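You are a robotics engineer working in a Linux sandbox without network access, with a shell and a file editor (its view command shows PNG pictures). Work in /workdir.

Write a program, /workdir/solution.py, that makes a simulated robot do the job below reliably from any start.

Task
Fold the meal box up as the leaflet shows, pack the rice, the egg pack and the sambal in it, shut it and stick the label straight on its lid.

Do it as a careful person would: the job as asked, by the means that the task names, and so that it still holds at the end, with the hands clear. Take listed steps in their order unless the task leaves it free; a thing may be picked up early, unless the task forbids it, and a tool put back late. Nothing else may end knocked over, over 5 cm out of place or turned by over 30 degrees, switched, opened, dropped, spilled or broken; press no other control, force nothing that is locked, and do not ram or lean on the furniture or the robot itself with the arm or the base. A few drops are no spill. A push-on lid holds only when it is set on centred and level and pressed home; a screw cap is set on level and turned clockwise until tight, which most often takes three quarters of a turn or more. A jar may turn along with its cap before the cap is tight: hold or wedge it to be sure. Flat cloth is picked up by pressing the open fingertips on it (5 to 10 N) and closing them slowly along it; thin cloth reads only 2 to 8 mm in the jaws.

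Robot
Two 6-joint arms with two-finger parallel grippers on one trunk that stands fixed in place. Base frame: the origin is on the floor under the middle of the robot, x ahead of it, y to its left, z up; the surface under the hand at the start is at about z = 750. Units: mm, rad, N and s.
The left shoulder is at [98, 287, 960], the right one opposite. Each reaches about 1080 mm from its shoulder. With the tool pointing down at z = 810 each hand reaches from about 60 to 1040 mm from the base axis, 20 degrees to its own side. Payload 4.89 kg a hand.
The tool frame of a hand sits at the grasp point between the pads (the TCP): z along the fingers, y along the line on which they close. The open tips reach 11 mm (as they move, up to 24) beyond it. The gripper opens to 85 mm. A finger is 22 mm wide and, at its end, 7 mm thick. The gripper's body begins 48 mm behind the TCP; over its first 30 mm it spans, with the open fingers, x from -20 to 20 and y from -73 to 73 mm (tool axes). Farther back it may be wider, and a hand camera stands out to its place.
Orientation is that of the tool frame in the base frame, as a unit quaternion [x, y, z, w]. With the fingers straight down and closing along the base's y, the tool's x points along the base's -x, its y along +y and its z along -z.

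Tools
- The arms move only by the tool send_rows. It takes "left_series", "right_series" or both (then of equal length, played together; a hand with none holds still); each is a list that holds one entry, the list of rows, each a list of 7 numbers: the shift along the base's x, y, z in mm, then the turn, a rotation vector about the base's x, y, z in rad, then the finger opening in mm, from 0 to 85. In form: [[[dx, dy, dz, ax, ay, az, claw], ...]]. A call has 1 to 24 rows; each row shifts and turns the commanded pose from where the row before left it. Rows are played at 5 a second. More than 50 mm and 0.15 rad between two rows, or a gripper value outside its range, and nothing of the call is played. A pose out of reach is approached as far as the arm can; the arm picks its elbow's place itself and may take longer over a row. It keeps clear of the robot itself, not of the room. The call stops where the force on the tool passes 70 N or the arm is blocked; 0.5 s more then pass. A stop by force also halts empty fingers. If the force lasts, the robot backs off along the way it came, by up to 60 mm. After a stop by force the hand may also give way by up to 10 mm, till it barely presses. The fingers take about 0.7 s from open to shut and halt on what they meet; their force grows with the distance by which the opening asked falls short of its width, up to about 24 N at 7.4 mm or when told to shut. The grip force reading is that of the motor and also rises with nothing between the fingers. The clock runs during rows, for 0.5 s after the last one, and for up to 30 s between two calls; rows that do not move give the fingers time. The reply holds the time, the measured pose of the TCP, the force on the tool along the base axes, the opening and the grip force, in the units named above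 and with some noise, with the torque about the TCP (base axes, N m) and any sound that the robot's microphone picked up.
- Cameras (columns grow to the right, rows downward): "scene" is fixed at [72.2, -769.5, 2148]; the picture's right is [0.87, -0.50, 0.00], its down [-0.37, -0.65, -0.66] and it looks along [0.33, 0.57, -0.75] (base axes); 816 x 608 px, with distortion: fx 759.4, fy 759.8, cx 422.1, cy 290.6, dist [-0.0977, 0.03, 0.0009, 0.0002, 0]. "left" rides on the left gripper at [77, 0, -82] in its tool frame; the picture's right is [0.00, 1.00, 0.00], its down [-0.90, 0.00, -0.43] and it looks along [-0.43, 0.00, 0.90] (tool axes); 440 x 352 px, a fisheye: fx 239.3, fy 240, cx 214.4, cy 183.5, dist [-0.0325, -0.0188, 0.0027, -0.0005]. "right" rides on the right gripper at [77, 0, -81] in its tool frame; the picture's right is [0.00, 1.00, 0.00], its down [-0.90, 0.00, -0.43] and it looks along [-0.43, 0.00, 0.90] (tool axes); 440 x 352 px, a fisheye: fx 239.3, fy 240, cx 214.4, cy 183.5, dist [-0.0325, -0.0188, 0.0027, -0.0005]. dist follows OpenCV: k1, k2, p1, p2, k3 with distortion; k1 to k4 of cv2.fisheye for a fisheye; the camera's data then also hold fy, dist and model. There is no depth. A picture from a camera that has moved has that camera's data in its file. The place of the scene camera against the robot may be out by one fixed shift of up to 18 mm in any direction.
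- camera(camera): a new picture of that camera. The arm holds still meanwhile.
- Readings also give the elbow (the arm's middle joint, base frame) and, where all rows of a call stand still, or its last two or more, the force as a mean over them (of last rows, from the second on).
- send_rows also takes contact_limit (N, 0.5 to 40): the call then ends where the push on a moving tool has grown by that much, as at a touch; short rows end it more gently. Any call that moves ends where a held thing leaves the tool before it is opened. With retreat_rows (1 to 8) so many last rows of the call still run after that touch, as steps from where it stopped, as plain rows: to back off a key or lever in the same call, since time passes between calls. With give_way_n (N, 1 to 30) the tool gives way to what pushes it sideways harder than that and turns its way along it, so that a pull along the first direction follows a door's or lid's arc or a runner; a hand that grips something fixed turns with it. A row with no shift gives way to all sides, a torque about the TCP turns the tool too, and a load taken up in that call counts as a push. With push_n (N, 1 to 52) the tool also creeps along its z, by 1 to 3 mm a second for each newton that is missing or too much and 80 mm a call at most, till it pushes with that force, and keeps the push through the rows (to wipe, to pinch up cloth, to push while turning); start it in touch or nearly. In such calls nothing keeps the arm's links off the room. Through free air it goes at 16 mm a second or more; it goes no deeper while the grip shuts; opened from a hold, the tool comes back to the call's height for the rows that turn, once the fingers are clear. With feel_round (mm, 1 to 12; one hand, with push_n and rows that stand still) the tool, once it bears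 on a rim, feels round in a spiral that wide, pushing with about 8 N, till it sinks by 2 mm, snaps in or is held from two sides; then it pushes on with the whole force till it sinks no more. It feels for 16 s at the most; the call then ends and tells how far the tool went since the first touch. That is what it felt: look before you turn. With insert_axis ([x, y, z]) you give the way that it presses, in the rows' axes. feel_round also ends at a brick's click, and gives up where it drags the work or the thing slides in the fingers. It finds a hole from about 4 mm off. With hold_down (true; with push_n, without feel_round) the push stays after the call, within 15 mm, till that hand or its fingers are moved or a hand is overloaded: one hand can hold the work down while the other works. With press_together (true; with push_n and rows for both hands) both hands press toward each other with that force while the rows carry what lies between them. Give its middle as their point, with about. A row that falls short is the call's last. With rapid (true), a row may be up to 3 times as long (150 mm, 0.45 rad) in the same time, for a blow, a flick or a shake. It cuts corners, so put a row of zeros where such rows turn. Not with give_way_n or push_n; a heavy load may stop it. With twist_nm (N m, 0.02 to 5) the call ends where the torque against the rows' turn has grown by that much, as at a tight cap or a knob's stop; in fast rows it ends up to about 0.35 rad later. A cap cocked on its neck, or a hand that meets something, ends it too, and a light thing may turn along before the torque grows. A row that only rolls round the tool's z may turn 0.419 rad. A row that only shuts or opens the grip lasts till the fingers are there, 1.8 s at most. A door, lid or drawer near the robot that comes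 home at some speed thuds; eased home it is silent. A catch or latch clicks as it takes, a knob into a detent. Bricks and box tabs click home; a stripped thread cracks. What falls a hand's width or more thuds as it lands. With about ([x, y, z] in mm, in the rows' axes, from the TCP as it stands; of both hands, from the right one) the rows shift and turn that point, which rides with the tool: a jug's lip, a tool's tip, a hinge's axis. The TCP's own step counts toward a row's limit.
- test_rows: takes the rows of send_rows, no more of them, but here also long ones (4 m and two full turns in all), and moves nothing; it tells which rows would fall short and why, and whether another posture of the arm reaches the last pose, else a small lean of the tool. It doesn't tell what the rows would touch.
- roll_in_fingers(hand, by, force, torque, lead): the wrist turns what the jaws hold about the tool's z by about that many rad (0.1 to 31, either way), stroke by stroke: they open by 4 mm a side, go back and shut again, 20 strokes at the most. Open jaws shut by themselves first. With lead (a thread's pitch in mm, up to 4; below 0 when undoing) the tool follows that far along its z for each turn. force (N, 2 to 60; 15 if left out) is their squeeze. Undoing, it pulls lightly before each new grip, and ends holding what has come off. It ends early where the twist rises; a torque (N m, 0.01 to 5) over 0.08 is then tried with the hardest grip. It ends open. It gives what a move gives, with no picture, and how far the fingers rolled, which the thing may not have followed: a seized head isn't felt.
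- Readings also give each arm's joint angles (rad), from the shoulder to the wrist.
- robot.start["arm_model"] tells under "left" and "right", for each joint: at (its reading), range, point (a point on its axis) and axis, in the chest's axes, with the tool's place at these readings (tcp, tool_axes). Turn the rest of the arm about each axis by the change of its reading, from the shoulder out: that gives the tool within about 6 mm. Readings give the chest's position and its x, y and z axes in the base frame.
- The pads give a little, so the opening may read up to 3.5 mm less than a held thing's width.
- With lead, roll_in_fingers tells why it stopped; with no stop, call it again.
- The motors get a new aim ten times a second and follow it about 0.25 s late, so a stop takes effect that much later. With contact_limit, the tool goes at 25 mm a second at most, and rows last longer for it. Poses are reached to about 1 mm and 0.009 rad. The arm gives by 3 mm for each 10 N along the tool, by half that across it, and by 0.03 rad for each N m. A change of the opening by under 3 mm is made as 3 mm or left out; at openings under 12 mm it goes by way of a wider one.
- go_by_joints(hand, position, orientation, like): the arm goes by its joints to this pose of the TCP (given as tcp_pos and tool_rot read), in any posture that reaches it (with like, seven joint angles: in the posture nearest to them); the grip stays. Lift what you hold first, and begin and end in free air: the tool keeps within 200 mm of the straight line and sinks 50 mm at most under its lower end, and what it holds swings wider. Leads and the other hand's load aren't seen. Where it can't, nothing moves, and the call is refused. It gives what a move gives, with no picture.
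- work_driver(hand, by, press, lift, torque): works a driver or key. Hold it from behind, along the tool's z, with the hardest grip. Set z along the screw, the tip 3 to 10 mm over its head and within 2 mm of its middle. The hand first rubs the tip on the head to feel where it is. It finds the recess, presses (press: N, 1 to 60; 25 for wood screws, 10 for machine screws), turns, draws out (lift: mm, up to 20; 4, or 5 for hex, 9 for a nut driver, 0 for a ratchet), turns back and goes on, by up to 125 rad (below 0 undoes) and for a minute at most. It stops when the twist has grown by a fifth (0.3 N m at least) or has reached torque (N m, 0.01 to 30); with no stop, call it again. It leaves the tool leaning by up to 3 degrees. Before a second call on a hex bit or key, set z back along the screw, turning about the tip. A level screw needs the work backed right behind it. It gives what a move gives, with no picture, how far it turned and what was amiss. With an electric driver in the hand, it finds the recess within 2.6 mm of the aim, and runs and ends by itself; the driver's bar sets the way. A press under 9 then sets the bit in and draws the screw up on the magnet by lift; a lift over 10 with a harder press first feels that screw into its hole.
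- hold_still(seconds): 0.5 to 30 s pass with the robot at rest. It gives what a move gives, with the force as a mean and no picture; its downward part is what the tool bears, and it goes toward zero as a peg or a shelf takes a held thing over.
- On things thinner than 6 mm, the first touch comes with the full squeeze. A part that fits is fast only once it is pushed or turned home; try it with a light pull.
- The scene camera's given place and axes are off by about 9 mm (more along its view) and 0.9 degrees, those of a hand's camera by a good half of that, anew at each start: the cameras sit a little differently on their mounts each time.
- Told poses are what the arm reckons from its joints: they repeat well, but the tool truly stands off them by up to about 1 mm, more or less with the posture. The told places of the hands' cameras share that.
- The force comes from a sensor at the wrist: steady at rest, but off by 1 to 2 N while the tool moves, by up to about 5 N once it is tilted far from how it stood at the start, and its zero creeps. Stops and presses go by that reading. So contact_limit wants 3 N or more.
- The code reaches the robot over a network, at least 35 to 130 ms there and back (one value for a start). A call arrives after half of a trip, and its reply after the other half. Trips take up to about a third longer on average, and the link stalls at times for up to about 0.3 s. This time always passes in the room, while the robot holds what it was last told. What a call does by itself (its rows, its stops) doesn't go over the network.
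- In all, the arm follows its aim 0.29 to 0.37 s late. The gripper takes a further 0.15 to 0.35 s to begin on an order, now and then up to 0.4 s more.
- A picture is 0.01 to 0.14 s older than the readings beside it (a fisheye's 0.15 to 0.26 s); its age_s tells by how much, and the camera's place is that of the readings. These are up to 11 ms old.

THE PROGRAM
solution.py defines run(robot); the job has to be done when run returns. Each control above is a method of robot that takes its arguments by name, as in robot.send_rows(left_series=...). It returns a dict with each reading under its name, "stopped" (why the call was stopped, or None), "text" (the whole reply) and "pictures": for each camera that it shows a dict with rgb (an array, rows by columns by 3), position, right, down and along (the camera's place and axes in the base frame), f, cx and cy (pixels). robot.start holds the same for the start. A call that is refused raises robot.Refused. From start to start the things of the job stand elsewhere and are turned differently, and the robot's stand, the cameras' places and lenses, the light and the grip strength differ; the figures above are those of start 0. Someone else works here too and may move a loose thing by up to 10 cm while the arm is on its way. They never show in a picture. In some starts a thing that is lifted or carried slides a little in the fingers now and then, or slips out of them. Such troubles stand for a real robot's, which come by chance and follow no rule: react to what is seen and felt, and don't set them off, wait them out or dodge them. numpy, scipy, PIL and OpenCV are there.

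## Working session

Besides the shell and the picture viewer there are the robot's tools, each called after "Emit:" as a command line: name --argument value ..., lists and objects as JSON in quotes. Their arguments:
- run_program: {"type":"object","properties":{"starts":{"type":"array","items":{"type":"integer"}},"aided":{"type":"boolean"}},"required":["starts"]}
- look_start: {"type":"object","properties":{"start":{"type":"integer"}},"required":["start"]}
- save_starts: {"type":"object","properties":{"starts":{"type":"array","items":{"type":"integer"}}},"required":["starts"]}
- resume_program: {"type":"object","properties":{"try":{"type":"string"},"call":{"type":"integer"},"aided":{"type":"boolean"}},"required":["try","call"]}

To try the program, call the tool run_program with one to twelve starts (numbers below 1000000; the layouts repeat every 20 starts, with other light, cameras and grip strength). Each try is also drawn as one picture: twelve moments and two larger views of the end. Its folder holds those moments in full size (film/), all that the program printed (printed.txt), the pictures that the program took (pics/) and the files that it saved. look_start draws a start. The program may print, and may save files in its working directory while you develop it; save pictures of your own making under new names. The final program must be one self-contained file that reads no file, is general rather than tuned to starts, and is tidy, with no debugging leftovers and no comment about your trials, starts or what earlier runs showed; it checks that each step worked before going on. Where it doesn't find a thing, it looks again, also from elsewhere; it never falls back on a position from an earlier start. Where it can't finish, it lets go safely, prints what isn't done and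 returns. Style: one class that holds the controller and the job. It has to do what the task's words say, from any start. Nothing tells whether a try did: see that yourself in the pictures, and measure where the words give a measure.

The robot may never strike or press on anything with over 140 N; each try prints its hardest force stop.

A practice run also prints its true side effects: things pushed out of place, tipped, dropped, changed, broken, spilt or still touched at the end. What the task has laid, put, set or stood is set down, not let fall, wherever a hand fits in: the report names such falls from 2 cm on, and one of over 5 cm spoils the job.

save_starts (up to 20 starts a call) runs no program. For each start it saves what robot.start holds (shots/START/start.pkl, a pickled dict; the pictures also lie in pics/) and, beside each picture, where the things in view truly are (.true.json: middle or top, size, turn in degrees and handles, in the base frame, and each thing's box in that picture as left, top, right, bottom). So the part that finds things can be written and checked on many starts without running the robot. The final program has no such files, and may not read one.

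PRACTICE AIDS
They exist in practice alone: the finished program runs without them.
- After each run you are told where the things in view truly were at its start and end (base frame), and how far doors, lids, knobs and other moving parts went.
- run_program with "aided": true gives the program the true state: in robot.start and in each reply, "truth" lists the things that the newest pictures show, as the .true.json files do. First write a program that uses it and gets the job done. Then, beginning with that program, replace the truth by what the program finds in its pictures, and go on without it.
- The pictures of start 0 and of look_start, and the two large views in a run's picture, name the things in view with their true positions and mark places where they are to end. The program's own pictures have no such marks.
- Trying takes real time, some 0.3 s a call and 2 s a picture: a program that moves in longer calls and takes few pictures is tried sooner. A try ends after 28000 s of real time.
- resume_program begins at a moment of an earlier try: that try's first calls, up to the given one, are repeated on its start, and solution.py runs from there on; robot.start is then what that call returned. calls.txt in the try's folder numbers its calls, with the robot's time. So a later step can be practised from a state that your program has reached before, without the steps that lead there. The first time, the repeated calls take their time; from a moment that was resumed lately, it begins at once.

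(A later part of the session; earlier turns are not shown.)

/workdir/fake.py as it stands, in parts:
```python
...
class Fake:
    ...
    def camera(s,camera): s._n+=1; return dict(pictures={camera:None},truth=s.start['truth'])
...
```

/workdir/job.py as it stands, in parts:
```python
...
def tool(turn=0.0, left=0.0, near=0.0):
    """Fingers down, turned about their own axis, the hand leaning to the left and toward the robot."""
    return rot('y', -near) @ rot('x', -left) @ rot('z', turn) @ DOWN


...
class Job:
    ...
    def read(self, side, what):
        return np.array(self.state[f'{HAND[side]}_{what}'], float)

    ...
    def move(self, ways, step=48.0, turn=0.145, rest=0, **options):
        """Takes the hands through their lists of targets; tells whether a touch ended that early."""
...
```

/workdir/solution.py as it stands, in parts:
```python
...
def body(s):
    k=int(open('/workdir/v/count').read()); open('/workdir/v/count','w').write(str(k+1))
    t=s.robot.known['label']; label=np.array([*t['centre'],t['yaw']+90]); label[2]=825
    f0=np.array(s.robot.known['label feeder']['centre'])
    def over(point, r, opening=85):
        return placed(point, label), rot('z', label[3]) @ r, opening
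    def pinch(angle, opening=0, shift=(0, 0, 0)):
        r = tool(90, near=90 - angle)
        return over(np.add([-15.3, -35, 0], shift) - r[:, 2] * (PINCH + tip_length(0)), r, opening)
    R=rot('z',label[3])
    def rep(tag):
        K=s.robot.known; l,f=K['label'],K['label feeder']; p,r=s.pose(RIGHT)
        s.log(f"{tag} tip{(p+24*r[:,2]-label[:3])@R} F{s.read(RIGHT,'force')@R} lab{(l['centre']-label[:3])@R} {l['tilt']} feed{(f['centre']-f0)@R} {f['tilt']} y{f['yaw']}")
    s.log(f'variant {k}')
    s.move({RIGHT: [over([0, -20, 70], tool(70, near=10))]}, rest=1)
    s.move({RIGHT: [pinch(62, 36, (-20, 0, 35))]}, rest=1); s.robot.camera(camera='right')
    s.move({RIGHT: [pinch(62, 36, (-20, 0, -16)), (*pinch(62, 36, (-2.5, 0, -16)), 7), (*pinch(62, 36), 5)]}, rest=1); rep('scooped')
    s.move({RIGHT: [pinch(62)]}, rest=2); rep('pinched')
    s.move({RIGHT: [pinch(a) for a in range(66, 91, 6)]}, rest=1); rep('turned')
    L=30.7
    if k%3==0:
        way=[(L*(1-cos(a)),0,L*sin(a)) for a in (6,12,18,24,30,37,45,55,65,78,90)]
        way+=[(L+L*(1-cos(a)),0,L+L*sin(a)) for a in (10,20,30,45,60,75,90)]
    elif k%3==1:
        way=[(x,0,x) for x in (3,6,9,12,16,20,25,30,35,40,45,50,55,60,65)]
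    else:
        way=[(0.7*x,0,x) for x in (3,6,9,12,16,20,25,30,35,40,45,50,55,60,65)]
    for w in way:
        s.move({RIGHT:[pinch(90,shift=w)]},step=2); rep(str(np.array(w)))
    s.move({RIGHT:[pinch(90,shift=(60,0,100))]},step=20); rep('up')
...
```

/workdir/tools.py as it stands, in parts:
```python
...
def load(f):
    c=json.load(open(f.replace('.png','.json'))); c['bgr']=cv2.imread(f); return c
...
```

Emit:
run_program --starts '[31,31,31]' --aided true

```text
start 31: the program ran to its end; ended at 0 s after 0 calls; force stops 0; side effects: none; picture: runs/057_start31/film.png
truly, at the start (base frame, mm): meal box middle [505.0, -77.0, 751.0], turned -127.0 degrees; rice middle [556.0, 254.0, 768.0], turned 48.0 degrees; meal box inside top [508.0, -80.0, 753.0], turned -127.0 degrees; egg pack middle [492.0, 311.0, 768.0], turned 48.0 degrees; sambal middle [432.0, 364.0, 767.0], turned 48.0 degrees; label middle [624.0, -431.0, 825.0], turned -84.0 degrees; meal box back wall middle [583.0, -135.0, 751.0], turned to -0.0 degrees (shut 90.0, open 0.0); meal board middle [489.0, 314.0, 765.0], turned 48.0 degrees; meal box right back ear middle [509.0, -232.0, 751.0], turned to 0.0 degrees (shut 90.0, open 0.0); meal box right outer wall middle [424.0, -186.0, 751.0], turned to -0.0 degrees (shut 90.0, open 0.0); meal box lid middle [659.0, -192.0, 751.0], turned to -0.0 degrees (shut 90.0, open 0.0); meal box right lid wing middle [591.0, -284.0, 751.0], turned to 0.0 degrees (shut 90.0, open 0.0); meal box right wall top middle [400.0, -218.0, 751.0], turned to 0.0 degrees (shut 90.0, open 0.0); meal box left inner wall middle [633.0, 94.0, 751.0], turned to 0.0 degrees (shut 90.0, open 0.0); meal box left back ear middle [655.0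, -36.0, 751.0], turned to 0.0 degrees (shut 90.0, open 0.0); meal box front wall middle [427.0, -20.0, 751.0], turned to 0.0 degrees (shut 90.0, open 0.0)
truly, at the end (base frame, mm): meal box middle [505.0, -77.0, 751.0], turned -127.0 degrees; rice middle [556.0, 254.0, 768.0], turned 48.0 degrees; meal box inside top [508.0, -80.0, 753.0], turned -127.0 degrees; egg pack middle [492.0, 311.0, 768.0], turned 48.0 degrees; sambal middle [432.0, 364.0, 767.0], turned 48.0 degrees; label middle [624.0, -431.0, 825.0], turned -84.0 degrees; meal box back wall middle [583.0, -135.0, 751.0], turned to -0.0 degrees (shut 90.0, open 0.0); meal board middle [489.0, 314.0, 765.0], turned 48.0 degrees; meal box right back ear middle [509.0, -232.0, 751.0], turned to 0.0 degrees (shut 90.0, open 0.0); meal box right outer wall middle [424.0, -186.0, 751.0], turned to -0.0 degrees (shut 90.0, open 0.0); meal box lid middle [659.0, -192.0, 751.0], turned to -0.0 degrees (shut 90.0, open 0.0); meal box right lid wing middle [591.0, -284.0, 751.0], turned to 0.0 degrees (shut 90.0, open 0.0); meal box right wall top middle [400.0, -218.0, 751.0], turned to 0.0 degrees (shut 90.0, open 0.0); meal box left inner wall middle [633.0, 94.0, 751.0], turned to 0.0 degrees (shut 90.0, open 0.0); meal box left back ear middle [655.0, -36.0, 751.0], turned to 0.0 degrees (shut 90.0, open 0.0); meal box front wall middle [427.0, -20.0, 751.0], turned to 0.0 degrees (shut 90.0, open 0.0)
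truly, parts that move: meal box back wall turns from 90 (shut) to 0 (open) degrees: -0 at the start, -0 to -0 on the way, -0 at the end; meal box right back ear turns from 90 (shut) to 0 (open) degrees: 0 at the start, 0 to 0 on the way, 0 at the end; meal box right outer wall turns from 90 (shut) to 0 (open) degrees: -0 at the start, -0 to -0 on the way, -0 at the end; meal box lid turns from 90 (shut) to 0 (open) degrees: -0 at the start, -0 to -0 on the way, -0 at the end; meal box right lid wing turns from 90 (shut) to 0 (open) degrees: 0 at the start, 0 to 0 on the way, 0 at the end; meal box right wall top turns from 90 (shut) to 0 (open) degrees: 0 at the start, 0 to 0 on the way, 0 at the end; meal box left inner wall turns from 90 (shut) to 0 (open) degrees: 0 at the start, 0 to 0 on the way, 0 at the end; meal box left back ear turns from 90 (shut) to 0 (open) degrees: 0 at the start, 0 to 0 on the way, 0 at the end
EXC at start     try: body(d)
         ~~~~^^^
  File "solution.py", line 7, in body
    f0=np.array(s.robot.known['label feeder']['centre'])
                ~~~~~~~~~~~~~^^^^^^^^^^^^^^^^
KeyError: 'label feeder'

last: end real 0
```

```bash
cd /workdir; python - <<'E'
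s=open('solution.py').read()
s=s.replace("    f0=np.array(s.robot.known['label feeder']['centre'])\n","")
s=s.replace("s.robot.camera(camera='right')\n","s.robot.camera(camera='right'); f0=np.array(s.robot.known['label feeder']['centre'])\n")
s=s.replace("    s.move({RIGHT: [over([0, -20, 70], tool(70, near=10))]}, rest=1)\n","    s.move({RIGHT: [over([0, -20, 150], tool(70, near=10)),over([0, -20, 70], tool(70, near=10))]}, rest=1); s.robot.camera(camera='right')\n")
open('solution.py','w').write(s)
E
echo 0 > v/count
```

```text
(no output)
```

Emit:
run_program --starts '[31,51,71]' --aided true

```text
start 31: the program ran to its end; ended at 39 s after 26 calls; force stops 0; side effects: meal label feed tipped; meal label is still touched; picture: runs/058_start31/film.png
truly, at the start (base frame, mm): meal box middle [505.0, -77.0, 751.0], turned -127.0 degrees; rice middle [556.0, 254.0, 768.0], turned 48.0 degrees; meal box inside top [508.0, -80.0, 753.0], turned -127.0 degrees; egg pack middle [492.0, 311.0, 768.0], turned 48.0 degrees; sambal middle [432.0, 364.0, 767.0], turned 48.0 degrees; label middle [624.0, -431.0, 825.0], turned -84.0 degrees; meal box back wall middle [583.0, -135.0, 751.0], turned to -0.0 degrees (shut 90.0, open 0.0); meal board middle [489.0, 314.0, 765.0], turned 48.0 degrees; meal box right back ear middle [509.0, -232.0, 751.0], turned to 0.0 degrees (shut 90.0, open 0.0); meal box right outer wall middle [424.0, -186.0, 751.0], turned to -0.0 degrees (shut 90.0, open 0.0); meal box lid middle [659.0, -192.0, 751.0], turned to -0.0 degrees (shut 90.0, open 0.0); meal box right lid wing middle [591.0, -284.0, 751.0], turned to 0.0 degrees (shut 90.0, open 0.0); meal box right wall top middle [400.0, -218.0, 751.0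], turned to 0.0 degrees (shut 90.0, open 0.0); meal box left inner wall middle [633.0, 94.0, 751.0], turned to 0.0 degrees (shut 90.0, open 0.0); meal box left back ear middle [655.0, -36.0, 751.0], turned to 0.0 degrees (shut 90.0, open 0.0); meal box front wall middle [427.0, -20.0, 751.0], turned to 0.0 degrees (shut 90.0, open 0.0)
truly, at the end (base frame, mm): meal box middle [505.0, -77.0, 751.0], turned -127.0 degrees; rice middle [556.0, 254.0, 768.0], turned 48.0 degrees; meal box inside top [508.0, -80.0, 753.0], turned -127.0 degrees; egg pack middle [492.0, 311.0, 768.0], turned 48.0 degrees; sambal middle [432.0, 364.0, 767.0], turned 48.0 degrees; label middle [683.0, -434.0, 905.0], turned -84.0 degrees; label feeder middle [683.0, -442.0, 849.0], turned -84.0 degrees; meal box right lid wing middle [591.0, -284.0, 751.0], turned to 0.0 degrees (shut 90.0, open 0.0); meal box tuck flap middle [733.0, -247.0, 751.0], turned to -0.0 degrees (shut 90.0, open 0.0); meal board middle [489.0, 314.0, 765.0], turned 48.0 degrees; meal box lid middle [659.0, -192.0, 751.0], turned to -0.0 degrees (shut 90.0, open 0.0); meal box right back ear middle [509.0, -232.0, 751.0], turned to 0.0 degrees (shut 90.0, open 0.0); meal box left inner wall middle [633.0, 94.0, 751.0], turned to 0.0 degrees (shut 90.0, open 0.0); meal box left front ear middle [501.0, 78.0, 751.0], turned to -0.0 degrees (shut 90.0, open 0.0); meal box left wall top middle [609.0, 63.0, 751.0], turned to 0.0 degrees (shut 90.0, open 0.0); folded yellow t-shirt middle [592.0, -780.0, 781.0], turned -89.0 degrees
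truly, parts that move: meal box back wall turns from 90 (shut) to 0 (open) degrees: -0 at the start, -0 to -0 on the way, -0 at the end; meal box right back ear turns from 90 (shut) to 0 (open) degrees: 0 at the start, 0 to 0 on the way, 0 at the end; meal box right outer wall turns from 90 (shut) to 0 (open) degrees: -0 at the start, -0 to -0 on the way, -0 at the end; meal box lid turns from 90 (shut) to 0 (open) degrees: -0 at the start, -0 to -0 on the way, -0 at the end; meal box right lid wing turns from 90 (shut) to 0 (open) degrees: 0 at the start, 0 to 0 on the way, 0 at the end; meal box right wall top turns from 90 (shut) to 0 (open) degrees: 0 at the start, 0 to 0 on the way, 0 at the end; meal box left inner wall turns from 90 (shut) to 0 (open) degrees: 0 at the start, 0 to 0 on the way, 0 at the end; meal box left back ear turns from 90 (shut) to 0 (open) degrees: 0 at the start, 0 to 0 on the way, 0 at the end
last: end real 53

start 51: the program ran to its end; ended at 37 s after 23 calls; force stops 0; side effects: meal label is still touched; picture: runs/058_start51/film.png
truly, at the start (base frame, mm): meal box middle [505.0, -77.0, 751.0], turned -127.0 degrees; rice middle [556.0, 254.0, 768.0], turned 48.0 degrees; meal box inside top [508.0, -80.0, 753.0], turned -127.0 degrees; egg pack middle [492.0, 311.0, 768.0], turned 48.0 degrees; sambal middle [432.0, 364.0, 767.0], turned 48.0 degrees; label middle [624.0, -431.0, 825.0], turned -84.0 degrees; meal box right lid wing middle [591.0, -284.0, 751.0], turned to 0.0 degrees (shut 90.0, open 0.0); meal box lid middle [659.0, -192.0, 751.0], turned to -0.0 degrees (shut 90.0, open 0.0); meal box tuck flap middle [733.0, -247.0, 751.0], turned to -0.0 degrees (shut 90.0, open 0.0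); label feeder middle [661.0, -427.0, 787.0], turned -84.0 degrees; meal box back wall middle [583.0, -135.0, 751.0], turned to -0.0 degrees (shut 90.0, open 0.0); meal box right back ear middle [509.0, -232.0, 751.0], turned to 0.0 degrees (shut 90.0, open 0.0); meal box left lid wing middle [727.0, -100.0, 751.0], turned to 0.0 degrees (shut 90.0, open 0.0); meal board middle [489.0, 314.0, 765.0], turned 48.0 degrees; meal box left front ear middle [501.0, 78.0, 751.0], turned to -0.0 degrees (shut 90.0, open 0.0); meal box left back ear middle [655.0, -36.0, 751.0], turned to 0.0 degrees (shut 90.0, open 0.0)
truly, at the end (base frame, mm): meal box middle [505.0, -77.0, 751.0], turned -127.0 degrees; rice middle [556.0, 254.0, 768.0], turned 48.0 degrees; meal box inside top [508.0, -80.0, 753.0], turned -127.0 degrees; egg pack middle [492.0, 311.0, 768.0], turned 48.0 degrees; sambal middle [432.0, 364.0, 767.0], turned 48.0 degrees; label middle [680.0, -441.0, 901.0], turned -86.0 degrees; label feeder middle [680.0, -453.0, 844.0], turned -86.0 degrees; meal box right lid wing middle [591.0, -284.0, 751.0], turned to 0.0 degrees (shut 90.0, open 0.0); meal box tuck flap middle [733.0, -247.0, 751.0], turned to -0.0 degrees (shut 90.0, open 0.0); meal box lid middle [659.0, -192.0, 751.0], turned to -0.0 degrees (shut 90.0, open 0.0); meal box right back ear middle [509.0, -232.0, 751.0], turned to 0.0 degrees (shut 90.0, open 0.0); meal board middle [489.0, 314.0, 765.0], turned 48.0 degrees; meal box left front ear middle [501.0, 78.0, 751.0], turned to -0.0 degrees (shut 90.0, open 0.0); folded yellow t-shirt middle [592.0, -780.0, 781.0], turned -89.0 degrees; meal box left inner wall middle [633.0, 94.0, 751.0], turned to 0.0 degrees (shut 90.0, open 0.0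); folded yellow t-shirt middle [595.0, -776.0, 760.0], turned -91.0 degrees
truly, parts that move: meal box right lid wing turns from 90 (shut) to 0 (open) degrees: 0 at the start, 0 to 0 on the way, 0 at the end; meal box lid turns from 90 (shut) to 0 (open) degrees: -0 at the start, -0 to -0 on the way, -0 at the end; meal box tuck flap turns from 90 (shut) to 0 (open) degrees: -0 at the start, -0 to -0 on the way, -0 at the end; meal box back wall turns from 90 (shut) to 0 (open) degrees: -0 at the start, -0 to -0 on the way, -0 at the end; meal box right back ear turns from 90 (shut) to 0 (open) degrees: 0 at the start, 0 to 0 on the way, 0 at the end; meal box left lid wing turns from 90 (shut) to 0 (open) degrees: 0 at the start, 0 to 0 on the way, 0 at the end; meal box left front ear turns from 90 (shut) to 0 (open) degrees: -0 at the start, -0 to -0 on the way, -0 at the end; meal box left back ear turns from 90 (shut) to 0 (open) degrees: 0 at the start, 0 to 0 on the way, 0 at the end
last: end real 50

start 71: the program ran to its end; ended at 32 s after 23 calls; force stops 0; side effects: meal label is still touched; picture: runs/058_start71/film.png
truly, at the start (base frame, mm): meal box middle [505.0, -77.0, 751.0], turned -127.0 degrees; rice middle [556.0, 254.0, 768.0], turned 48.0 degrees; meal box inside top [508.0, -80.0, 753.0], turned -127.0 degrees; egg pack middle [492.0, 311.0, 768.0], turned 48.0 degrees; sambal middle [432.0, 364.0, 767.0], turned 48.0 degrees; label middle [624.0, -431.0, 825.0], turned -84.0 degrees; meal box back wall middle [583.0, -135.0, 751.0], turned to -0.0 degrees (shut 90.0, open 0.0); meal box lid middle [659.0, -192.0, 751.0], turned to -0.0 degrees (shut 90.0, open 0.0); meal box right back ear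 middle [509.0, -232.0, 751.0], turned to 0.0 degrees (shut 90.0, open 0.0); meal box right lid wing middle [591.0, -284.0, 751.0], turned to 0.0 degrees (shut 90.0, open 0.0); meal box left back ear middle [655.0, -36.0, 751.0], turned to 0.0 degrees (shut 90.0, open 0.0); meal box left lid wing middle [727.0, -100.0, 751.0], turned to 0.0 degrees (shut 90.0, open 0.0); meal box tuck flap middle [733.0, -247.0, 751.0], turned to -0.0 degrees (shut 90.0, open 0.0); meal box right outer wall middle [424.0, -186.0, 751.0], turned to -0.0 degrees (shut 90.0, open 0.0); meal box left outer wall middle [585.0, 31.0, 751.0], turned to -0.0 degrees (shut 90.0, open 0.0); meal box right wall top middle [400.0, -218.0, 751.0], turned to 0.0 degrees (shut 90.0, open 0.0)
truly, at the end (base frame, mm): meal box middle [505.0, -77.0, 751.0], turned -127.0 degrees; rice middle [556.0, 254.0, 768.0], turned 48.0 degrees; meal box inside top [508.0, -80.0, 753.0], turned -127.0 degrees; egg pack middle [492.0, 311.0, 768.0], turned 48.0 degrees; sambal middle [432.0, 364.0, 767.0], turned 48.0 degrees; label middle [669.0, -427.0, 905.0], turned -84.0 degrees; label feeder middle [659.0, -428.0, 787.0], turned -84.0 degrees; meal box right lid wing middle [591.0, -284.0, 751.0], turned to 0.0 degrees (shut 90.0, open 0.0); meal box tuck flap middle [733.0, -247.0, 751.0], turned to -0.0 degrees (shut 90.0, open 0.0); meal box lid middle [659.0, -192.0, 751.0], turned to -0.0 degrees (shut 90.0, open 0.0); meal box right back ear middle [509.0, -232.0, 751.0], turned to 0.0 degrees (shut 90.0, open 0.0); meal board middle [489.0, 314.0, 765.0], turned 48.0 degrees; meal box left inner wall middle [633.0, 94.0, 751.0], turned to 0.0 degrees (shut 90.0, open 0.0); folded yellow t-shirt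 middle [592.0, -780.0, 781.0], turned -89.0 degrees; folded yellow t-shirt middle [595.0, -776.0, 760.0], turned -91.0 degrees; meal box left wall top middle [609.0, 63.0, 751.0], turned to 0.0 degrees (shut 90.0, open 0.0)
truly, parts that move: meal box back wall turns from 90 (shut) to 0 (open) degrees: -0 at the start, -0 to -0 on the way, -0 at the end; meal box lid turns from 90 (shut) to 0 (open) degrees: -0 at the start, -0 to -0 on the way, -0 at the end; meal box right back ear turns from 90 (shut) to 0 (open) degrees: 0 at the start, 0 to 0 on the way, 0 at the end; meal box right lid wing turns from 90 (shut) to 0 (open) degrees: 0 at the start, 0 to 0 on the way, 0 at the end; meal box left back ear turns from 90 (shut) to 0 (open) degrees: 0 at the start, 0 to 0 on the way, 0 at the end; meal box left lid wing turns from 90 (shut) to 0 (open) degrees: 0 at the start, 0 to 0 on the way, 0 at the end; meal box tuck flap turns from 90 (shut) to 0 (open) degrees: -0 at the start, -0 to -0 on the way, -0 at the end; meal box right outer wall turns from 90 (shut) to 0 (open) degrees: -0 at the start, -0 to -0 on the way, -0 at the end
last: end real 43
```

```bash
cd /workdir; for d in runs/058_*; do echo $d; cat $d/log.txt; done
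```

```text
runs/058_start31
variant 0
scooped tip[-23.8 -35.4 15.1] F[0.2 -0.6 0.3] lab[0. 0. 6.] 0 feed[0. 0. 0.] 0 y-84.0
pinched tip[-25.5 -35.2 20.4] F[-7. 0.2 13.9] lab[0. 0. 13.] 0 feed[0. 0. 0.] 0 y-84.0
turned tip[-14.5 -34.9 23.2] F[-0.5 3.5 14.2] lab[0.1 1. 15.] 0 feed[0. 0. 0.] 0 y-84.0
[0.2 0. 3.2] tip[-14.7 -34.9 23.1] F[-0.2 3.9 7.4] lab[0.1 1. 15.] 0 feed[0. 0. 0.] 0 y-84.0
[0.7 0. 6.4] tip[-14.7 -34.9 23.1] F[0.3 0.8 0.5] lab[0.1 1. 15.] 0 feed[0. 0. 0.] 0 y-84.0
[1.5 0. 9.5] tip[-14.4 -34.9 23.3] F[-1.7 1.7 -8.4] lab[0.1 1. 15.] 0 feed[0. 0. 0.] 0 y-84.0
[2.7 0. 12.5] tip[-12.9 -35.1 25.9] F[0.1 2.6 -11.1] lab[2.1 0.8 18.] 1 feed[1. -0.1 2.] 1 y-84.0
[4.1 0. 15.3] tip[-10.6 -35. 29.4] F[0.5 3.9 -11.2] lab[4.1 0.6 20.] 3 feed[2. -0.2 3.] 3 y-83.0
[6.2 0. 18.5] tip[-9.1 -35.2 32.2] F[1.3 3. -12.] lab[6.1 0.4 22.] 4 feed[3. -0.3 5.] 4 y-83.0
[9. 0. 21.7] tip[-6.5 -35.4 35.3] F[1.6 1.5 -11.8] lab[8.2 1.2 24.] 6 feed[4. -0.4 7.] 6 y-83.0
[13.1 0. 25.1] tip[-2.4 -35.1 39.2] F[-0.5 3.7 -10.3] lab[12.1 0.7 27.] 8 feed[6. -0.6 9.] 8 y-83.0
[17.7 0. 27.8] tip[1.3 -35.1 42.8] F[-2.8 1.2 -8.6] lab[15.1 0.4 29.] 10 feed[7. -0.7 10.] 10 y-83.0
[24.3 0. 30.] tip[6.4 -35. 46.2] F[-6.1 2. -4.7] lab[18.2 1.1 31.] 12 feed[9. -0.9 12.] 12 y-83.0
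[30.7 0. 30.7] tip[12.8 -34.7 48.3] F[-8. 4.8 -2.2] lab[20.2 0.9 32.] 14 feed[9.9 -1. 13.] 14 y-83.0
[31.2 0. 36.] tip[14.1 -34.4 52.7] F[-5.9 3.8 -4.] lab[25.2 0.4 35.] 16 feed[12. -0.3 16.] 16 y-83.0
[32.6 0. 41.2] tip[16.5 -34.4 56.1] F[-3.1 5.1 -7.1] lab[29.3 0.9 38.] 19 feed[15. -0.6 17.] 19 y-83.0
[34.8 0. 46.] tip[19.4 -34.7 59.3] F[0.3 2.4 -11.7] lab[32.2 0.6 40.] 21 feed[17. -0.8 19.] 21 y-83.0
[39.7 0. 52.4] tip[24.7 -34.7 64.6] F[2.4 2.4 -14.7] lab[38.2 0. 43.] 25 feed[18.9 -2. 22.] 25 y-83.0
[46. 0. 57.3] tip[31.5 -34.9 68.8] F[2.2 2.9 -15.3] lab[45.2 -0.7 45.] 29 feed[21.9 -2.3 24.] 29 y-83.0
[53.5 0. 60.4] tip[38.7 -34.9 73.] F[1.3 2.6 -14.7] lab[51.1 -1.4 47.] 33 feed[24.9 -2.6 26.] 33 y-83.0
[61.4 0. 61.4] tip[46. -34.8 75.6] F[-0.7 0.2 -10.1] lab[57.2 -1. 49.] 36 feed[28. -1.9 28.] 36 y-83.0
up tip[46.4 -35.3 116.3] F[3.9 -0.2 -21.] lab[58.4 -9.2 81.] 44 feed[21.3 -17.3 62.] 44 y-84.0
end #26 t=38 |l [52.7 237.1 301.9] F[-1 0 0] w85 |r [153.8 -481.3 191.3] F[4 0 -21] w0 | box[-15. -97. -37. 0.]
runs/058_start51
variant 1
scooped tip[-23.3 -35.1 14.6] F[-0.3 0.3 -1.1] lab[0. 0. 6.] 0 feed[0. 0. 0.] 0 y-84.0
pinched tip[-24.4 -35. 17.4] F[-5. 1.4 8.2] lab[0. 0. 13.] 0 feed[0. 0. 0.] 0 y-84.0
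turned tip[-15.3 -34.8 19.8] F[-0.3 0.9 8.2] lab[0.1 1. 15.] 0 feed[0. 0. 0.] 0 y-84.0
[3 0 3] tip[-14.4 -34.9 20.] F[-6. 1.4 5.] lab[0.1 1. 15.] 0 feed[0. 0. 0.] 0 y-84.0
[6 0 6] tip[-13.1 -34.9 19.7] F[-9.8 0.9 -2.1] lab[0.1 1. 15.] 0 feed[0. 0. 0.] 0 y-84.0
[9 0 9] tip[-10.5 -34.9 22.3] F[-10. 2. -3.4] lab[2.1 0.8 18.] 1 feed[1. -0.1 2.] 1 y-84.0
[12 0 12] tip[-7.7 -34.8 25.4] F[-9.9 1.8 -3.5] lab[4.2 1.6 19.] 3 feed[2. -0.2 3.] 3 y-84.0
[16 0 16] tip[-3.5 -34.5 29.4] F[-9.7 2.3 -3.5] lab[7.2 1.3 22.] 5 feed[4. -0.4 5.] 5 y-84.0
[20 0 20] tip[0.3 -34.5 34.] F[-9.5 3. -2.3] lab[11.1 0.8 25.] 7 feed[6. -0.6 8.] 7 y-84.0
[25 0 25] tip[5.6 -34.3 38.4] F[-9.6 3.8 -1.7] lab[15.2 1.4 28.] 10 feed[8. -0.8 10.] 10 y-83.0
[30 0 30] tip[10.8 -34. 43.8] F[-9.4 5.3 -1.3] lab[20.2 0.9 32.] 13 feed[10. -0.1 13.] 13 y-83.0
[35 0 35] tip[15.7 -33.9 48.9] F[-9.1 5.4 -0.1] lab[26.3 1.3 35.] 16 feed[13. -0.4 16.] 16 y-83.0
[40 0 40] tip[20.6 -33.9 54.] F[-8.5 5.2 0.8] lab[32.2 0.6 39.] 20 feed[17. -0.8 18.] 20 y-83.0
[45 0 45] tip[26.5 -34. 59.] F[-6.8 6.5 -0.5] lab[38.3 1. 42.] 24 feed[20. -1.1 21.] 24 y-83.0
[50 0 50] tip[31.5 -34.1 62.4] F[-5. 6. -2.7] lab[43.3 0.5 44.] 26 feed[23. -1.4 23.] 26 y-83.0
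[55 0 55] tip[37.1 -33.9 65.7] F[-2.5 5. -5.8] lab[49.4 0.8 46.] 29 feed[26.1 -0.7 25.] 29 y-83.0
[60 0 60] tip[41.9 -34.2 68.5] F[0.4 4.7 -12.1] lab[54.2 -0.7 47.] 32 feed[28.1 -0.9 26.] 32 y-83.0
[65 0 65] tip[46.7 -35.2 71.7] F[1.7 2.7 -15.1] lab[59.1 -2.2 48.] 35 feed[29.8 -3.1 28.] 35 y-83.0
up tip[42.8 -36.3 111.3] F[3.8 0.4 -20.8] lab[54.6 -15.8 75.] 46 feed[17.1 -28.9 57.] 46 y-85.0
end #23 t=36 |l [1.3 186.8 331.5] F[1 0 0] w85 |r [150.4 -482.6 186.3] F[4 1 -21] w0 | box[-15. -97. -37. 0.]
runs/058_start71
variant 2
scooped tip[-23.4 -35.6 15.2] F[-0.6 -1. 1.] lab[0. 0. 7.] 0 feed[0. 0. 0.] 0 y-84.0
pinched tip[-24.1 -35.3 16.9] F[-4. -1. 6.6] lab[0. 0. 14.] 0 feed[0. 0. 0.] 0 y-84.0
turned tip[-15.5 -35.3 19.4] F[-0. -0.4 5.4] lab[0.1 1. 15.] 0 feed[0. 0. 0.] 0 y-84.0
[2.1 0. 3.] tip[-15.1 -35.2 19.4] F[-3. -0.1 -0.3] lab[0.1 1. 15.] 0 feed[0. 0. 0.] 0 y-84.0
[4.2 0. 6.] tip[-14.1 -35.1 19.5] F[-7.9 1.1 -5.5] lab[0.1 1. 16.] 0 feed[0. 0. 1.] 0 y-84.0
[6.3 0. 9.] tip[-12.4 -35. 21.9] F[-6.6 0.5 -5.6] lab[2.1 0.8 18.] 1 feed[1. -0.1 2.] 1 y-84.0
[8.4 0. 12.] tip[-10.6 -35.2 24.7] F[-5.3 0.9 -6.7] lab[4.2 1.6 20.] 3 feed[2. -0.2 3.] 3 y-84.0
[11.2 0. 16.] tip[-7.2 -34.9 29.] F[-5.4 2.6 -6.4] lab[7.2 1.3 23.] 5 feed[4. -0.4 6.] 5 y-84.0
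[14. 0. 20.] tip[-4.1 -34.6 32.9] F[-4.8 2.8 -6.8] lab[10.2 0.9 25.] 7 feed[5. -0.5 8.] 7 y-84.0
[17.5 0. 25.] tip[0. -34.7 37.4] F[-3. 0.6 -8.3] lab[15.2 1.4 28.] 10 feed[7. -0.7 10.] 10 y-84.0
[21. 0. 30.] tip[5.1 -35.1 43.] F[-0.9 1.8 -10.4] lab[20.2 0.9 32.] 13 feed[10. -0.1 13.] 13 y-84.0
[24.5 0. 35.] tip[8.9 -35.1 46.8] F[2.2 1.9 -14.2] lab[24.3 1.5 35.] 16 feed[12. -0.3 15.] 15 y-84.0
[28. 0. 40.] tip[13.4 -34.9 51.1] F[2.7 1.8 -14.5] lab[28.3 1.1 38.] 19 feed[14. -0.5 17.] 19 y-84.0
[31.5 0. 45.] tip[15.7 -35. 61.5] F[1.9 -0.5 2.3] lab[27.2 0.2 40.] 32 feed[4. -0.4 9.] 9 y-84.0
[35. 0. 50.] tip[19.7 -35. 65.6] F[0.2 -0. -0.4] lab[30.3 0.8 39.] 57 feed[-2.1 -0.8 0.] 0 y-84.0
[38.5 0. 55.] tip[23.4 -35.2 70.] F[0.1 0.1 -0.5] lab[33.1 -0.5 41.] 64 feed[-2.1 -0.8 0.] 0 y-84.0
[42. 0. 60.] tip[27.1 -35. 75.3] F[0.1 -0.4 0.2] lab[35.1 -0.7 44.] 71 feed[-2.1 -0.8 0.] 0 y-84.0
[45.5 0. 65.] tip[30.7 -35. 79.9] F[-0.2 0.1 0.1] lab[34.1 -0.6 46.] 79 feed[-2.1 -0.8 0.] 0 y-84.0
up tip[45. -35.4 115.2] F[-0.1 0.1 -0.4] lab[45.2 -0.7 80.] 90 feed[-2.1 -0.8 0.] 0 y-84.0
end #23 t=32 |l [114.5 238.4 327.] F[0 0 0] w85 |r [152.4 -481.5 190.2] F[0 0 0] w0 | box[-15. -97. -37. 0.]
```

```bash
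cd /workdir; cat t2.py fake.py model.py | cut -c1-220; python - <<'E'
import json,glob
for k in range(20):
    d={}
    for f in glob.glob(f'/workdir/shots/{k}/pics/*.true.json'):
        j=json.load(open(f))
        for x in (j if isinstance(j,list) else j.get('things',[])): d[x['name']]=x
    print(k,[(d[n].get('centre') or d[n].get('middle'),d[n].get('yaw') or d[n].get('turn')) for n in ('label','label feeder') if n in d])
E
```

```text
from fake import *
from dev import *
import job
import sys,os
from scipy.spatial.distance import cdist
from multiprocessing import Pool
class D(Job):
    def __init__(s,f):
        super().__init__(f); s.tag='start'; s.slides=[]; s.turns=0; s.packed=set(); T=f.T
        def rec(views,name,middle,*a):
            if 'label' in name:
                if np.linalg.norm((middle-s.box[:3])[:2])<60: return np.r_[middle,s.box[3]+90]
                t=T['label']; return np.r_[placed([BAND,0,0],np.r_[t['centre'],t['yaw']+90]),(t['yaw']+180)%180]
            if np.linalg.norm((middle-s.box[:3])[:2])<5: return np.r_[middle,0]
            t=T[name]; return np.r_[t['centre'][:2],758,t['yaw']%180]
        job.recognise=rec; b=T['meal box']; job.search=lambda *a:[np.r_[b['centre'][:2],750,b['yaw']+90]]
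        job.track=lambda *a:None; job.pad_view=lambda v:v
    def note(s,t):
        if t[0] not in 'L': s.tag=t[:24]
        if t=='slid': s.slides.append(s.box[[0,1,3]].astype(int).tolist())
        if t=='pressed': pass
        if t=='down': s.clicks=2
    def look(s,*a): s.views=[0]; return s.views
    def fit(s,v,g,*a): return g,1
    def gauge(s,p): return s.shape.get(p,0)
    def check_grip(s,n): pass
    def turn_blank(s):
        super().turn_blank(); s.turns+=1
        c=s.origin+s.axes@[51,0,0]; s.box[3]+=11; s.box[:2]=(c-s.axes@[70,0,0])[:2]
def boxd(P,c,yaw,half):
    q=np.abs((P-c)@rot('z',yaw))-half
    return (np.linalg.norm(np.maximum(q,0),axis=1)+np.minimum(q.max(1),0)).min()
def links(a,q):
    p,R,A,P=a.fk(q); W=p-242*R[:,2]; E2=P[2]+A[2]*((P[1]-P[2])@A[2])
    segs=[('fore',P[2],P[3],48),('w1',P[3],P[4],44),('w2',P[4]+(P[4]-W)*0.0,W,44),('elb',P[2],E2,62),('upper',P[1],E2,58)]
    return [(n,np.linspace(x,y,int(np.linalg.norm(y-x)/20)+2),r) for n,x,y,r in segs]
def one(n):
    f=Fake(n); d=D(f); f.job=d; d.work(); T=f.T; seen={}
    L=T['label']; fe=(np.array(L['centre'])+rot('z',L['yaw'])@[0,41,-38],L['yaw'],np.array([60,55,37]))
    bo=(np.array([*d.board[0][:2],765]),d.board[0][3],np.array([138,60,15]))
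    cur={}; prev=None
    for i,L in enumerate(f.log):
        h=L['h']; a=f.arm[h]; m=np.minimum(L['q']-a.rng[:,0],a.rng[:,1]-L['q']); out=[]
        if L['e']>1.5 or L['er']>1: out.append(('reach',-round(L['e'])))
        if m.min()<0.15: out.append((f'limit{m.argmin()}',round(m.min(),2)))
        if L['q'][2]>2.67: out.append(('elbow',-round(L['q'][2],2)))
        if L['sv']<0.1: out.append(('sing',round(L['sv'],2)))
        C=np.vstack([c[::3] for k,c in model.cloud(round(L['g']),6.0).items()])@L['R'].T+L['p']; K=links(a,L['q'])
        if not L['tag'].startswith(('Fr','Fe','Fs','at rice','at egg pack','at sambal','gripped','placed','packed')):
            v=boxd(C,*bo)
            if v<8: out.append(('board',round(v)))
        v=boxd(C,*fe)
        if v<8 and L['tag'] not in('scooped','pinched','turned','peel','Flabel'): out.append(('feeder',round(v)))
        for nm,Q,r in K:
            z=Q[:,2].min()-750
            if z<95: out.append((nm+'_z',round(z)))
            v=boxd(Q,*fe)-r
            if v<15: out.append((nm+'_feeder',round(v)))
        cur[h]=(C,K)
        if len(cur)==2 and (i+1==len(f.log) or f.log[i+1]['h']==h or h=='right'):
            A=[np.vstack([cur[x][0][::2]]+[k[1] for k in cur[x][1]]) for x in cur]; Rr=[np.concatenate([0*cur[x][0][::2,0]]+[0*k[1][:,0]+k[2] for k in cur[x][1]]) for x in cur]
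            v=(cdist(A[0],A[1])-Rr[0][:,None]-Rr[1][None]).min()
            if v<4: out.append(('arms',round(v)))
        if os.environ.get('GEO'):
            p=L['B'].T@(L['p']-L['o']); R=L['B'].T@L['R']; pan=model.panels(**{NM[k]:v for k,v in L['shape'].items()})
            for dd,part,pn in model.clear(p,R,L['g'],pan,3):
                if part[:3] not in('pad','bac') or os.environ['GEO']=='2': out.append((part+'/'+pn,dd))
            for nm,Q,r in K:
                for pn,(Rk,t,poly) in pan.items():
                    v=model.pdist((Q-L['o'])@L['B'],Rk,t,poly).min()-r
                    if v<10: out.append((nm+'/'+pn,round(v)))
        for k,v in out:
            key=f"{L['tag']}>{h[0]}:{k}"; seen[key]=min(float(v),seen.get(key,1e9))
    return f"{n} t={round(f.clock)} calls={f._n} turns={d.turns} {d.slides}\n    "+'; '.join(f'{k} {v:g}' for k,v in seen.items())
if __name__=='__main__':
    with Pool(2) as p:
        for r in p.imap(one,[int(a) for a in sys.argv[1:]] or range(20)): print(r,flush=True)
"""Kinematic stand-in for the robot: checks reach, joint limits and clearances offline."""
import numpy as np
from scipy.spatial.transform import Rotation as Rot
import tools, model
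class Fake:
    class Refused(Exception): pass
    def __init__(s,n,check=True):
        s.start=tools.start(n); s.T=tools.truth(n); s.start['truth']=list(s.T.values()); s._n=0; s.clock=0; s.job=None; s.log=[]; s.check=check
        s.arm={h:model.Arm(s.start['arm_model'][h]) for h in('left','right')}
        s.cmd={h:[np.array(s.start[h+'_tcp_pos'],float),Rot.from_quat(s.start[h+'_tool_rot']).as_matrix(),85] for h in s.arm}
    def reply(s):
        r=dict(s.start); s._n+=1; r['clock']=round(s.clock,1); r['text']=''; r['stopped']=None
        for h,(p,R,g) in s.cmd.items():
            r[h+'_tcp_pos']=p.copy(); r[h+'_tool_rot']=Rot.from_matrix(R).as_quat(); r[h+'_gripper_width']=g; r[h+'_force']=[0,0,0]
        return r
    def send_rows(s,left_series=None,right_series=None,push_n=None,insert_axis=None,**o):
        S={h:x[0] for h,x in(('left',left_series),('right',right_series)) if x}
        N=len(list(S.values())[0]); assert N<=24
        for i in range(N):
            for h,rows in S.items():
                r=np.array(rows[i]); c=s.cmd[h]; k=3 if o.get('rapid') else 1
                assert np.linalg.norm(r[:3])<=50*k and np.linalg.norm(r[3:6])<=0.15*k,r
                c[0]=c[0]+r[:3]; c[1]=Rot.from_rotvec(r[3:6]).as_matrix()@c[1]; c[2]=r[6]
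                if push_n and insert_axis and i==0: c[0]=c[0]+np.array(insert_axis)*(3.2 if insert_axis[2] else 6.8)
                a=s.arm[h]; q,e,er,sv=a.ik(c[0],c[1]); dq=np.abs(q-a.q).max(); a.q=q
                s.log.append(dict(n=s._n+1,h=h,p=c[0],R=c[1],g=c[2],q=q,e=e,er=er,sv=sv,dq=dq,shape=dict(s.job.shape),o=s.job.origin,B=s.job.axes,tag=getattr(s.job,'tag','')))
        s.clock+=0.2*N+0.65
        return s.reply()
    def hold_still(s,seconds): s.clock+=seconds+0.15; return s.reply()
    def camera(s,camera): s._n+=1; return dict(pictures={camera:None},truth=s.start['truth'])
def report(f,geo=True,lim=6):
    seen={}
    for L in f.log:
        a=f.arm[L['h']]; m=np.minimum(L['q']-a.rng[:,0],a.rng[:,1]-L['q']); out=[]
        if L['e']>1.5 or L['er']>1: out.append(('reach',-round(L['e'])))
        if m.min()<0.1: out.append((f'limit{m.argmin()}',round(m.min(),2)))
        if L['sv']<0.12: out.append(('sing',round(L['sv'],2)))
        if geo:
            p=L['B'].T@(L['p']-L['o']); R=L['B'].T@L['R']
            for d,part,pan in model.clear(p,R,L['g'],model.panels(**L['shape']),lim):
                if part[:3] not in('pad','bac'): out.append((part+'/'+pan,d))
        for k,v in out:
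            key=(L['n'],L['tag'],L['h'][0],k); seen[key]=min(v,seen.get(key,1e9))
    return seen
"""Offline geometry: hand, box panels, arm kinematics."""
import numpy as np, cv2
from functools import lru_cache
from scipy.spatial.transform import Rotation as Rot
from lib import Rx,Ry,Rz,DOWN
def tipz(g):
    p0=np.radians(-6); return 24-57*(np.cos(p0)-np.cos(np.arcsin(g/114+np.sin(p0))))
def prism(yh,x0,x1):
    return [np.array([[x,y,24-h] for y,h in yh]) for x in (x0,x1)]
def bar(a,b,w):
    a=np.array(a,float);b=np.array(b,float);d=(b-a)/np.linalg.norm(b-a);n=np.array([-d[1],d[0]])*w/2
    return [a-n-d*w/3,a+n-d*w/3,b+n+d*w/3,b-n+d*w/3]
@lru_cache(None)
def hand(g):
    t=24-tipz(g); y=g/2; P={}
    k=np.array([np.interp(g,[0,30,85],[60,64,67]),np.interp(g,[0,30,85],[94,101,118])])
    for s,n in ((1,'+'),(-1,'-')):
        m=lambda L:[(s*a,b) for a,b in L]
        P['pad'+n]=prism(m([(y,t),(y+7,t),(y+7,t+40),(y,t+40)]),-11,11)
        P['back'+n]=prism(m([(y+7,t+7),(y+13,t+7),(y+13,t+45),(y+7,t+45)]),-11,11)
        P['foll'+n]=prism(m([(y+5,t+42),(y+15,t+43),(y+30,t+48),(y+30,t+58),(y+5,t+54)]),-14,14)
        P['coup'+n]=prism(m(bar((y+25,t+53),k,12)),-14,14)
        P['link'+n]=prism(m(bar((y+8,t+50),(13,110),12)),-19.5,19.5)
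        P['drv'+n]=prism(m(bar(k,(32,108),13)),-14,14)
    P['palm']=prism([(-28,78),(28,78),(44,105),(40,130),(-40,130),(-44,105)],-17,17)
    a=np.linspace(0,2*np.pi,12,endpoint=False)
    P['body']=[np.stack([40*np.cos(a),40*np.sin(a),0*a+24-h],1) for h in (115,215)]
    P['wrist']=[np.stack([45*np.cos(a),45*np.sin(a),0*a+24-h],1) for h in (215,325)]
    P['box']=prism([(-20,108),(20,108),(20,160),(-20,160)],-60,-36)
    q=np.array([(62,114),(86,102),(101,140),(78,150)])
    P['cam']=[np.array([[x,yy,24-h] for x,h in q]) for yy in (-20,20)]
    q=np.array([(36,142),(72,126),(78,138),(40,156)])
    P['brk']=[np.array([[x,yy,24-h] for x,h in q]) for yy in (-10,10)]
    return P
@lru_cache(None)
def cloud(g,d=4.0):
    out={}
    for n,(A,B) in hand(g).items():
        pts=[]; dd=d*(2 if n in('body','wrist') else 1)
        ring=lambda Q:np.vstack([np.linspace(Q[i],Q[(i+1)%len(Q)],int(np.linalg.norm(A[i]-A[(i+1)%len(Q)])/dd)+2) for i in range(len(Q))])
        a,b=ring(A),ring(B)
        for f in np.linspace(0,1,int(np.linalg.norm(A[0]-B[0])/dd)+2): pts.append(a+(b-a)*f)
        for r in (a,b):
            for f in (0.33,0.66): pts.append(r.mean(0)+(r-r.mean(0))*f)
        out[n]=np.vstack(pts)
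    return out
def rectp(u0,u1,v0,v1): return [(u0,v0),(u1,v0),(u1,v1),(u0,v1)]
def panels(**a):
    """name -> (R,t,outline in flat coordinates); angles in degrees"""
    out={}; I=(np.eye(3),np.array([0,0,1.3]))
    def fold(par,R,piv):
        piv=np.array(piv,float); return par[0]@R, par[0]@(piv-R@piv)+par[1]
    g=lambda k:a.get(k,0)
    F=fold(I,Ry(g('F')),(-60.4,0,0)); B=fold(I,Ry(-g('B')),(60.4,0,0)); L=fold(B,Ry(-g('lid')),(133.5,0,0)); T=fold(L,Ry(-g('tuck')),(251,0,0))
    out['base']=I+(rectp(-60.4,60.4,-98.4,98.4),); out['F']=F+(rectp(-133.5,-60.4,-95,95),); out['B']=B+(rectp(60.4,133.5,-95,95),)
    out['lid']=L+(rectp(133.5,251,-87,87),); out['tuck']=T+([(251,-82),(297,-82),(311,-76),(317,-62),(317,62),(311,76),(297,82),(251,82)],)
    for s,n in ((1,'L'),(-1,'R')):
        m=lambda P,k=1:[(k*u,s*v) for u,v in P]
        ear=[(63,95),(130,95),(130,127),(116,150),(63,150)]
        out[n+'fe']=fold(F,Rx(s*g(n+'fe')),(0,s*95,0))+(m(ear,-1),)
        out[n+'be']=fold(B,Rx(s*g(n+'be')),(0,s*95,0))+(m(ear),)
        out[n+'wing']=fold(L,Rx(s*g(n+'wing')),(0,s*86.9,0))+(m([(135,87),(142,110),(157,130),(185,147),(205,152.5),(220,153),(243,87)]),)
        O=fold(I,Rx(s*g(n+'out')),(0,s*98.4,0)); W=fold(O,Rx(s*g(n+'top')),(0,s*171.3,0)); N=fold(W,Rx(s*g(n+'in')),(0,s*178.2,0))
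        out[n+'out']=O+(m(rectp(-62,62,98.4,171.3)),); out[n+'top']=W+(m(rectp(-60,60,171.3,178.2)),); out[n+'in']=N+(m([(-57.5,178.2),(57.5,178.2),(54.5,249),(-54.5,249)]),)
    return out
def pdist(P,R,t,poly):
    q=(P-t)@R; poly=np.array(poly,float); a=poly; b=np.roll(poly,-1,0); e=b-a
    w=q[:,None,:2]-a[None]; f=np.clip((w*e).sum(-1)/(e*e).sum(-1),0,1); d=np.linalg.norm(w-f[...,None]*e,axis=-1).min(1)
    c=e[None,:,0]*w[...,1]-e[None,:,1]*w[...,0]; ins=(c>=0).all(1)|(c<=0).all(1)
    z=np.abs(q[:,2])
    return np.where(ins,z-1.3,np.hypot(d,np.maximum(z-1.3,0)))
def clear(p,R,g,pan,lim=12,skip=()):
    """list of (distance, part, panel) under lim; p = TCP in the box frame"""
    out=[]
    for n,c in cloud(round(g)).items():
        P=c@R.T+p
        if P[:,2].min()<lim: out.append((round(P[:,2].min(),1),n,'table'))
        for k,(Rk,t,poly) in pan.items():
            if k in skip: continue
            if np.abs((P-t)@Rk[:,2]).min()>lim+2: continue
            d=pdist(P,Rk,t,poly).min()
            if d<lim: out.append((round(d,1),n,k))
    return sorted(out)
def render(pan,hands,az=-30,el=30,s=1.1,size=(440,400),c=(20,0,90)):
    from scipy.spatial import ConvexHull
    V=(Rz(az)@Ry(el)); f,r,u=V[:,0],-V[:,1],V[:,2]
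    polys=[]
    for k,(R,t,poly) in pan.items(): polys.append((np.array([R@[a,b,0]+t for a,b in poly]),(140,190,220)))
    for p,R,g in hands:
        for n,(A,B) in hand(round(g)).items():
            A=A@R.T+p;B=B@R.T+p; col=(90,90,200) if n=='cam' else (130,130,130)
            polys+=[(A,col),(B,col)]+[(np.array([A[i],A[(i+1)%len(A)],B[(i+1)%len(A)],B[i]]),col) for i in range(len(A))]
    W,H=size; im=np.full((H,W,3),255,np.uint8); zb=np.full((H,W),1e9); yy,xx=np.mgrid[:H,:W]
    for Q,col in polys:
        Q=Q-np.array(c); x=W/2+s*Q@r; y=H/2-s*Q@u; z=Q@f
        n=np.cross(Q[1]-Q[0],Q[2]-Q[1]); n/=np.linalg.norm(n)+1e-9
        if abs(n@f)<0.02: continue
        co=np.linalg.lstsq(np.stack([x,y,0*x+1],1),z,rcond=None)[0]
        m=np.zeros((H,W),np.uint8); pts=np.round(np.stack([x,y],1)).astype(np.int32); cv2.fillPoly(m,[pts],1); cv2.polylines(m,[pts],True,2)
        zz=co[0]*xx+co[1]*yy+co[2]; k=(m>0)&(zz<zb); zb[k]=zz[k]
        im[k]=np.array(col)*(0.6+0.4*abs(n@f)); im[k&(m==2)]=40
    return im
class Arm:
    J=[0,1,3,4,5,6]
    def __init__(s,m,chest=(0,0,960)):
        s.at=np.array(m['at'])[s.J]; s.ax=np.array(m['axis'])[s.J]; s.ax/=np.linalg.norm(s.ax,axis=1)[:,None]; s.pt=np.array(m['point'])[s.J]+chest
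        s.rng=np.array(m['range'])[s.J]; s.tcp=np.array(m['tcp'])+chest; s.R=Rot.from_matrix(np.array(m['tool_axes']).T).as_matrix(); s.q=s.at.copy()
    def fk(s,q):
        R=np.eye(3); t=np.zeros(3); A=[];P=[]
        Rs=Rot.from_rotvec(s.ax*(q-s.at)[:,None]).as_matrix()
        for Rj,a,p in zip(Rs,s.ax,s.pt):
            A.append(R@a); P.append(R@p+t); t=R@(p-Rj@p)+t; R=R@Rj
        return R@s.tcp+t,R@s.R,np.array(A),np.array(P)
    def ik(s,p,R,q=None,n=30):
        q=(s.q if q is None else q).copy()
        for _ in range(n):
            pp,RR,A,P=s.fk(q); e=np.r_[(p-pp)/200,Rot.from_matrix(R@RR.T).as_rotvec()]
            J=np.vstack([np.cross(A,pp-P).T/200,A.T])
            if np.abs(e).max()<5e-4: break
            d=J.T@np.linalg.solve(J@J.T+1e-3*np.eye(6),e); d*=min(1,0.3/np.abs(d).max()); q=np.clip(q+d,s.rng[:,0],s.rng[:,1])
        return q,np.linalg.norm(e[:3])*200,np.degrees(np.linalg.norm(e[3:])),np.linalg.svd(J)[1][-1]
0 [([673.0, -202.0, 825.0], -94.0)]
1 [([609.0, -349.0, 825.0], -59.0), ([640.0, -330.0, 787.0], -59.0)]
2 [([625.0, -317.0, 825.0], -110.0)]
3 [([739.0, -235.0, 825.0], -75.0)]
4 [([629.0, -336.0, 825.0], -57.0), ([660.0, -316.0, 787.0], -57.0)]
5 [([692.0, -321.0, 825.0], -104.0), ([728.0, -330.0, 787.0], -104.0)]
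6 [([501.0, -329.0, 825.0], -92.0)]
7 [([530.0, -462.0, 825.0], -79.0), ([567.0, -455.0, 787.0], -79.0)]
8 [([596.0, -317.0, 825.0], -68.0), ([630.0, -303.0, 787.0], -68.0)]
9 [([641.0, -390.0, 825.0], -103.0), ([677.0, -399.0, 787.0], -103.0)]
10 [([631.0, -290.0, 825.0], -96.0)]
11 [([624.0, -431.0, 825.0], -84.0), ([661.0, -427.0, 787.0], -84.0)]
12 [([678.0, -277.0, 825.0], -104.0)]
13 [([600.0, -230.0, 825.0], -116.0)]
14 [([680.0, -339.0, 825.0], -69.0), ([714.0, -326.0, 787.0], -69.0)]
15 [([631.0, -329.0, 825.0], -74.0), ([667.0, -319.0, 787.0], -74.0)]
16 [([622.0, -443.0, 825.0], -91.0)]
17 [([613.0, -328.0, 825.0], -105.0)]
18 [([636.0, -407.0, 825.0], -90.0)]
19 [([548.0, -435.0, 825.0], -88.0)]
```

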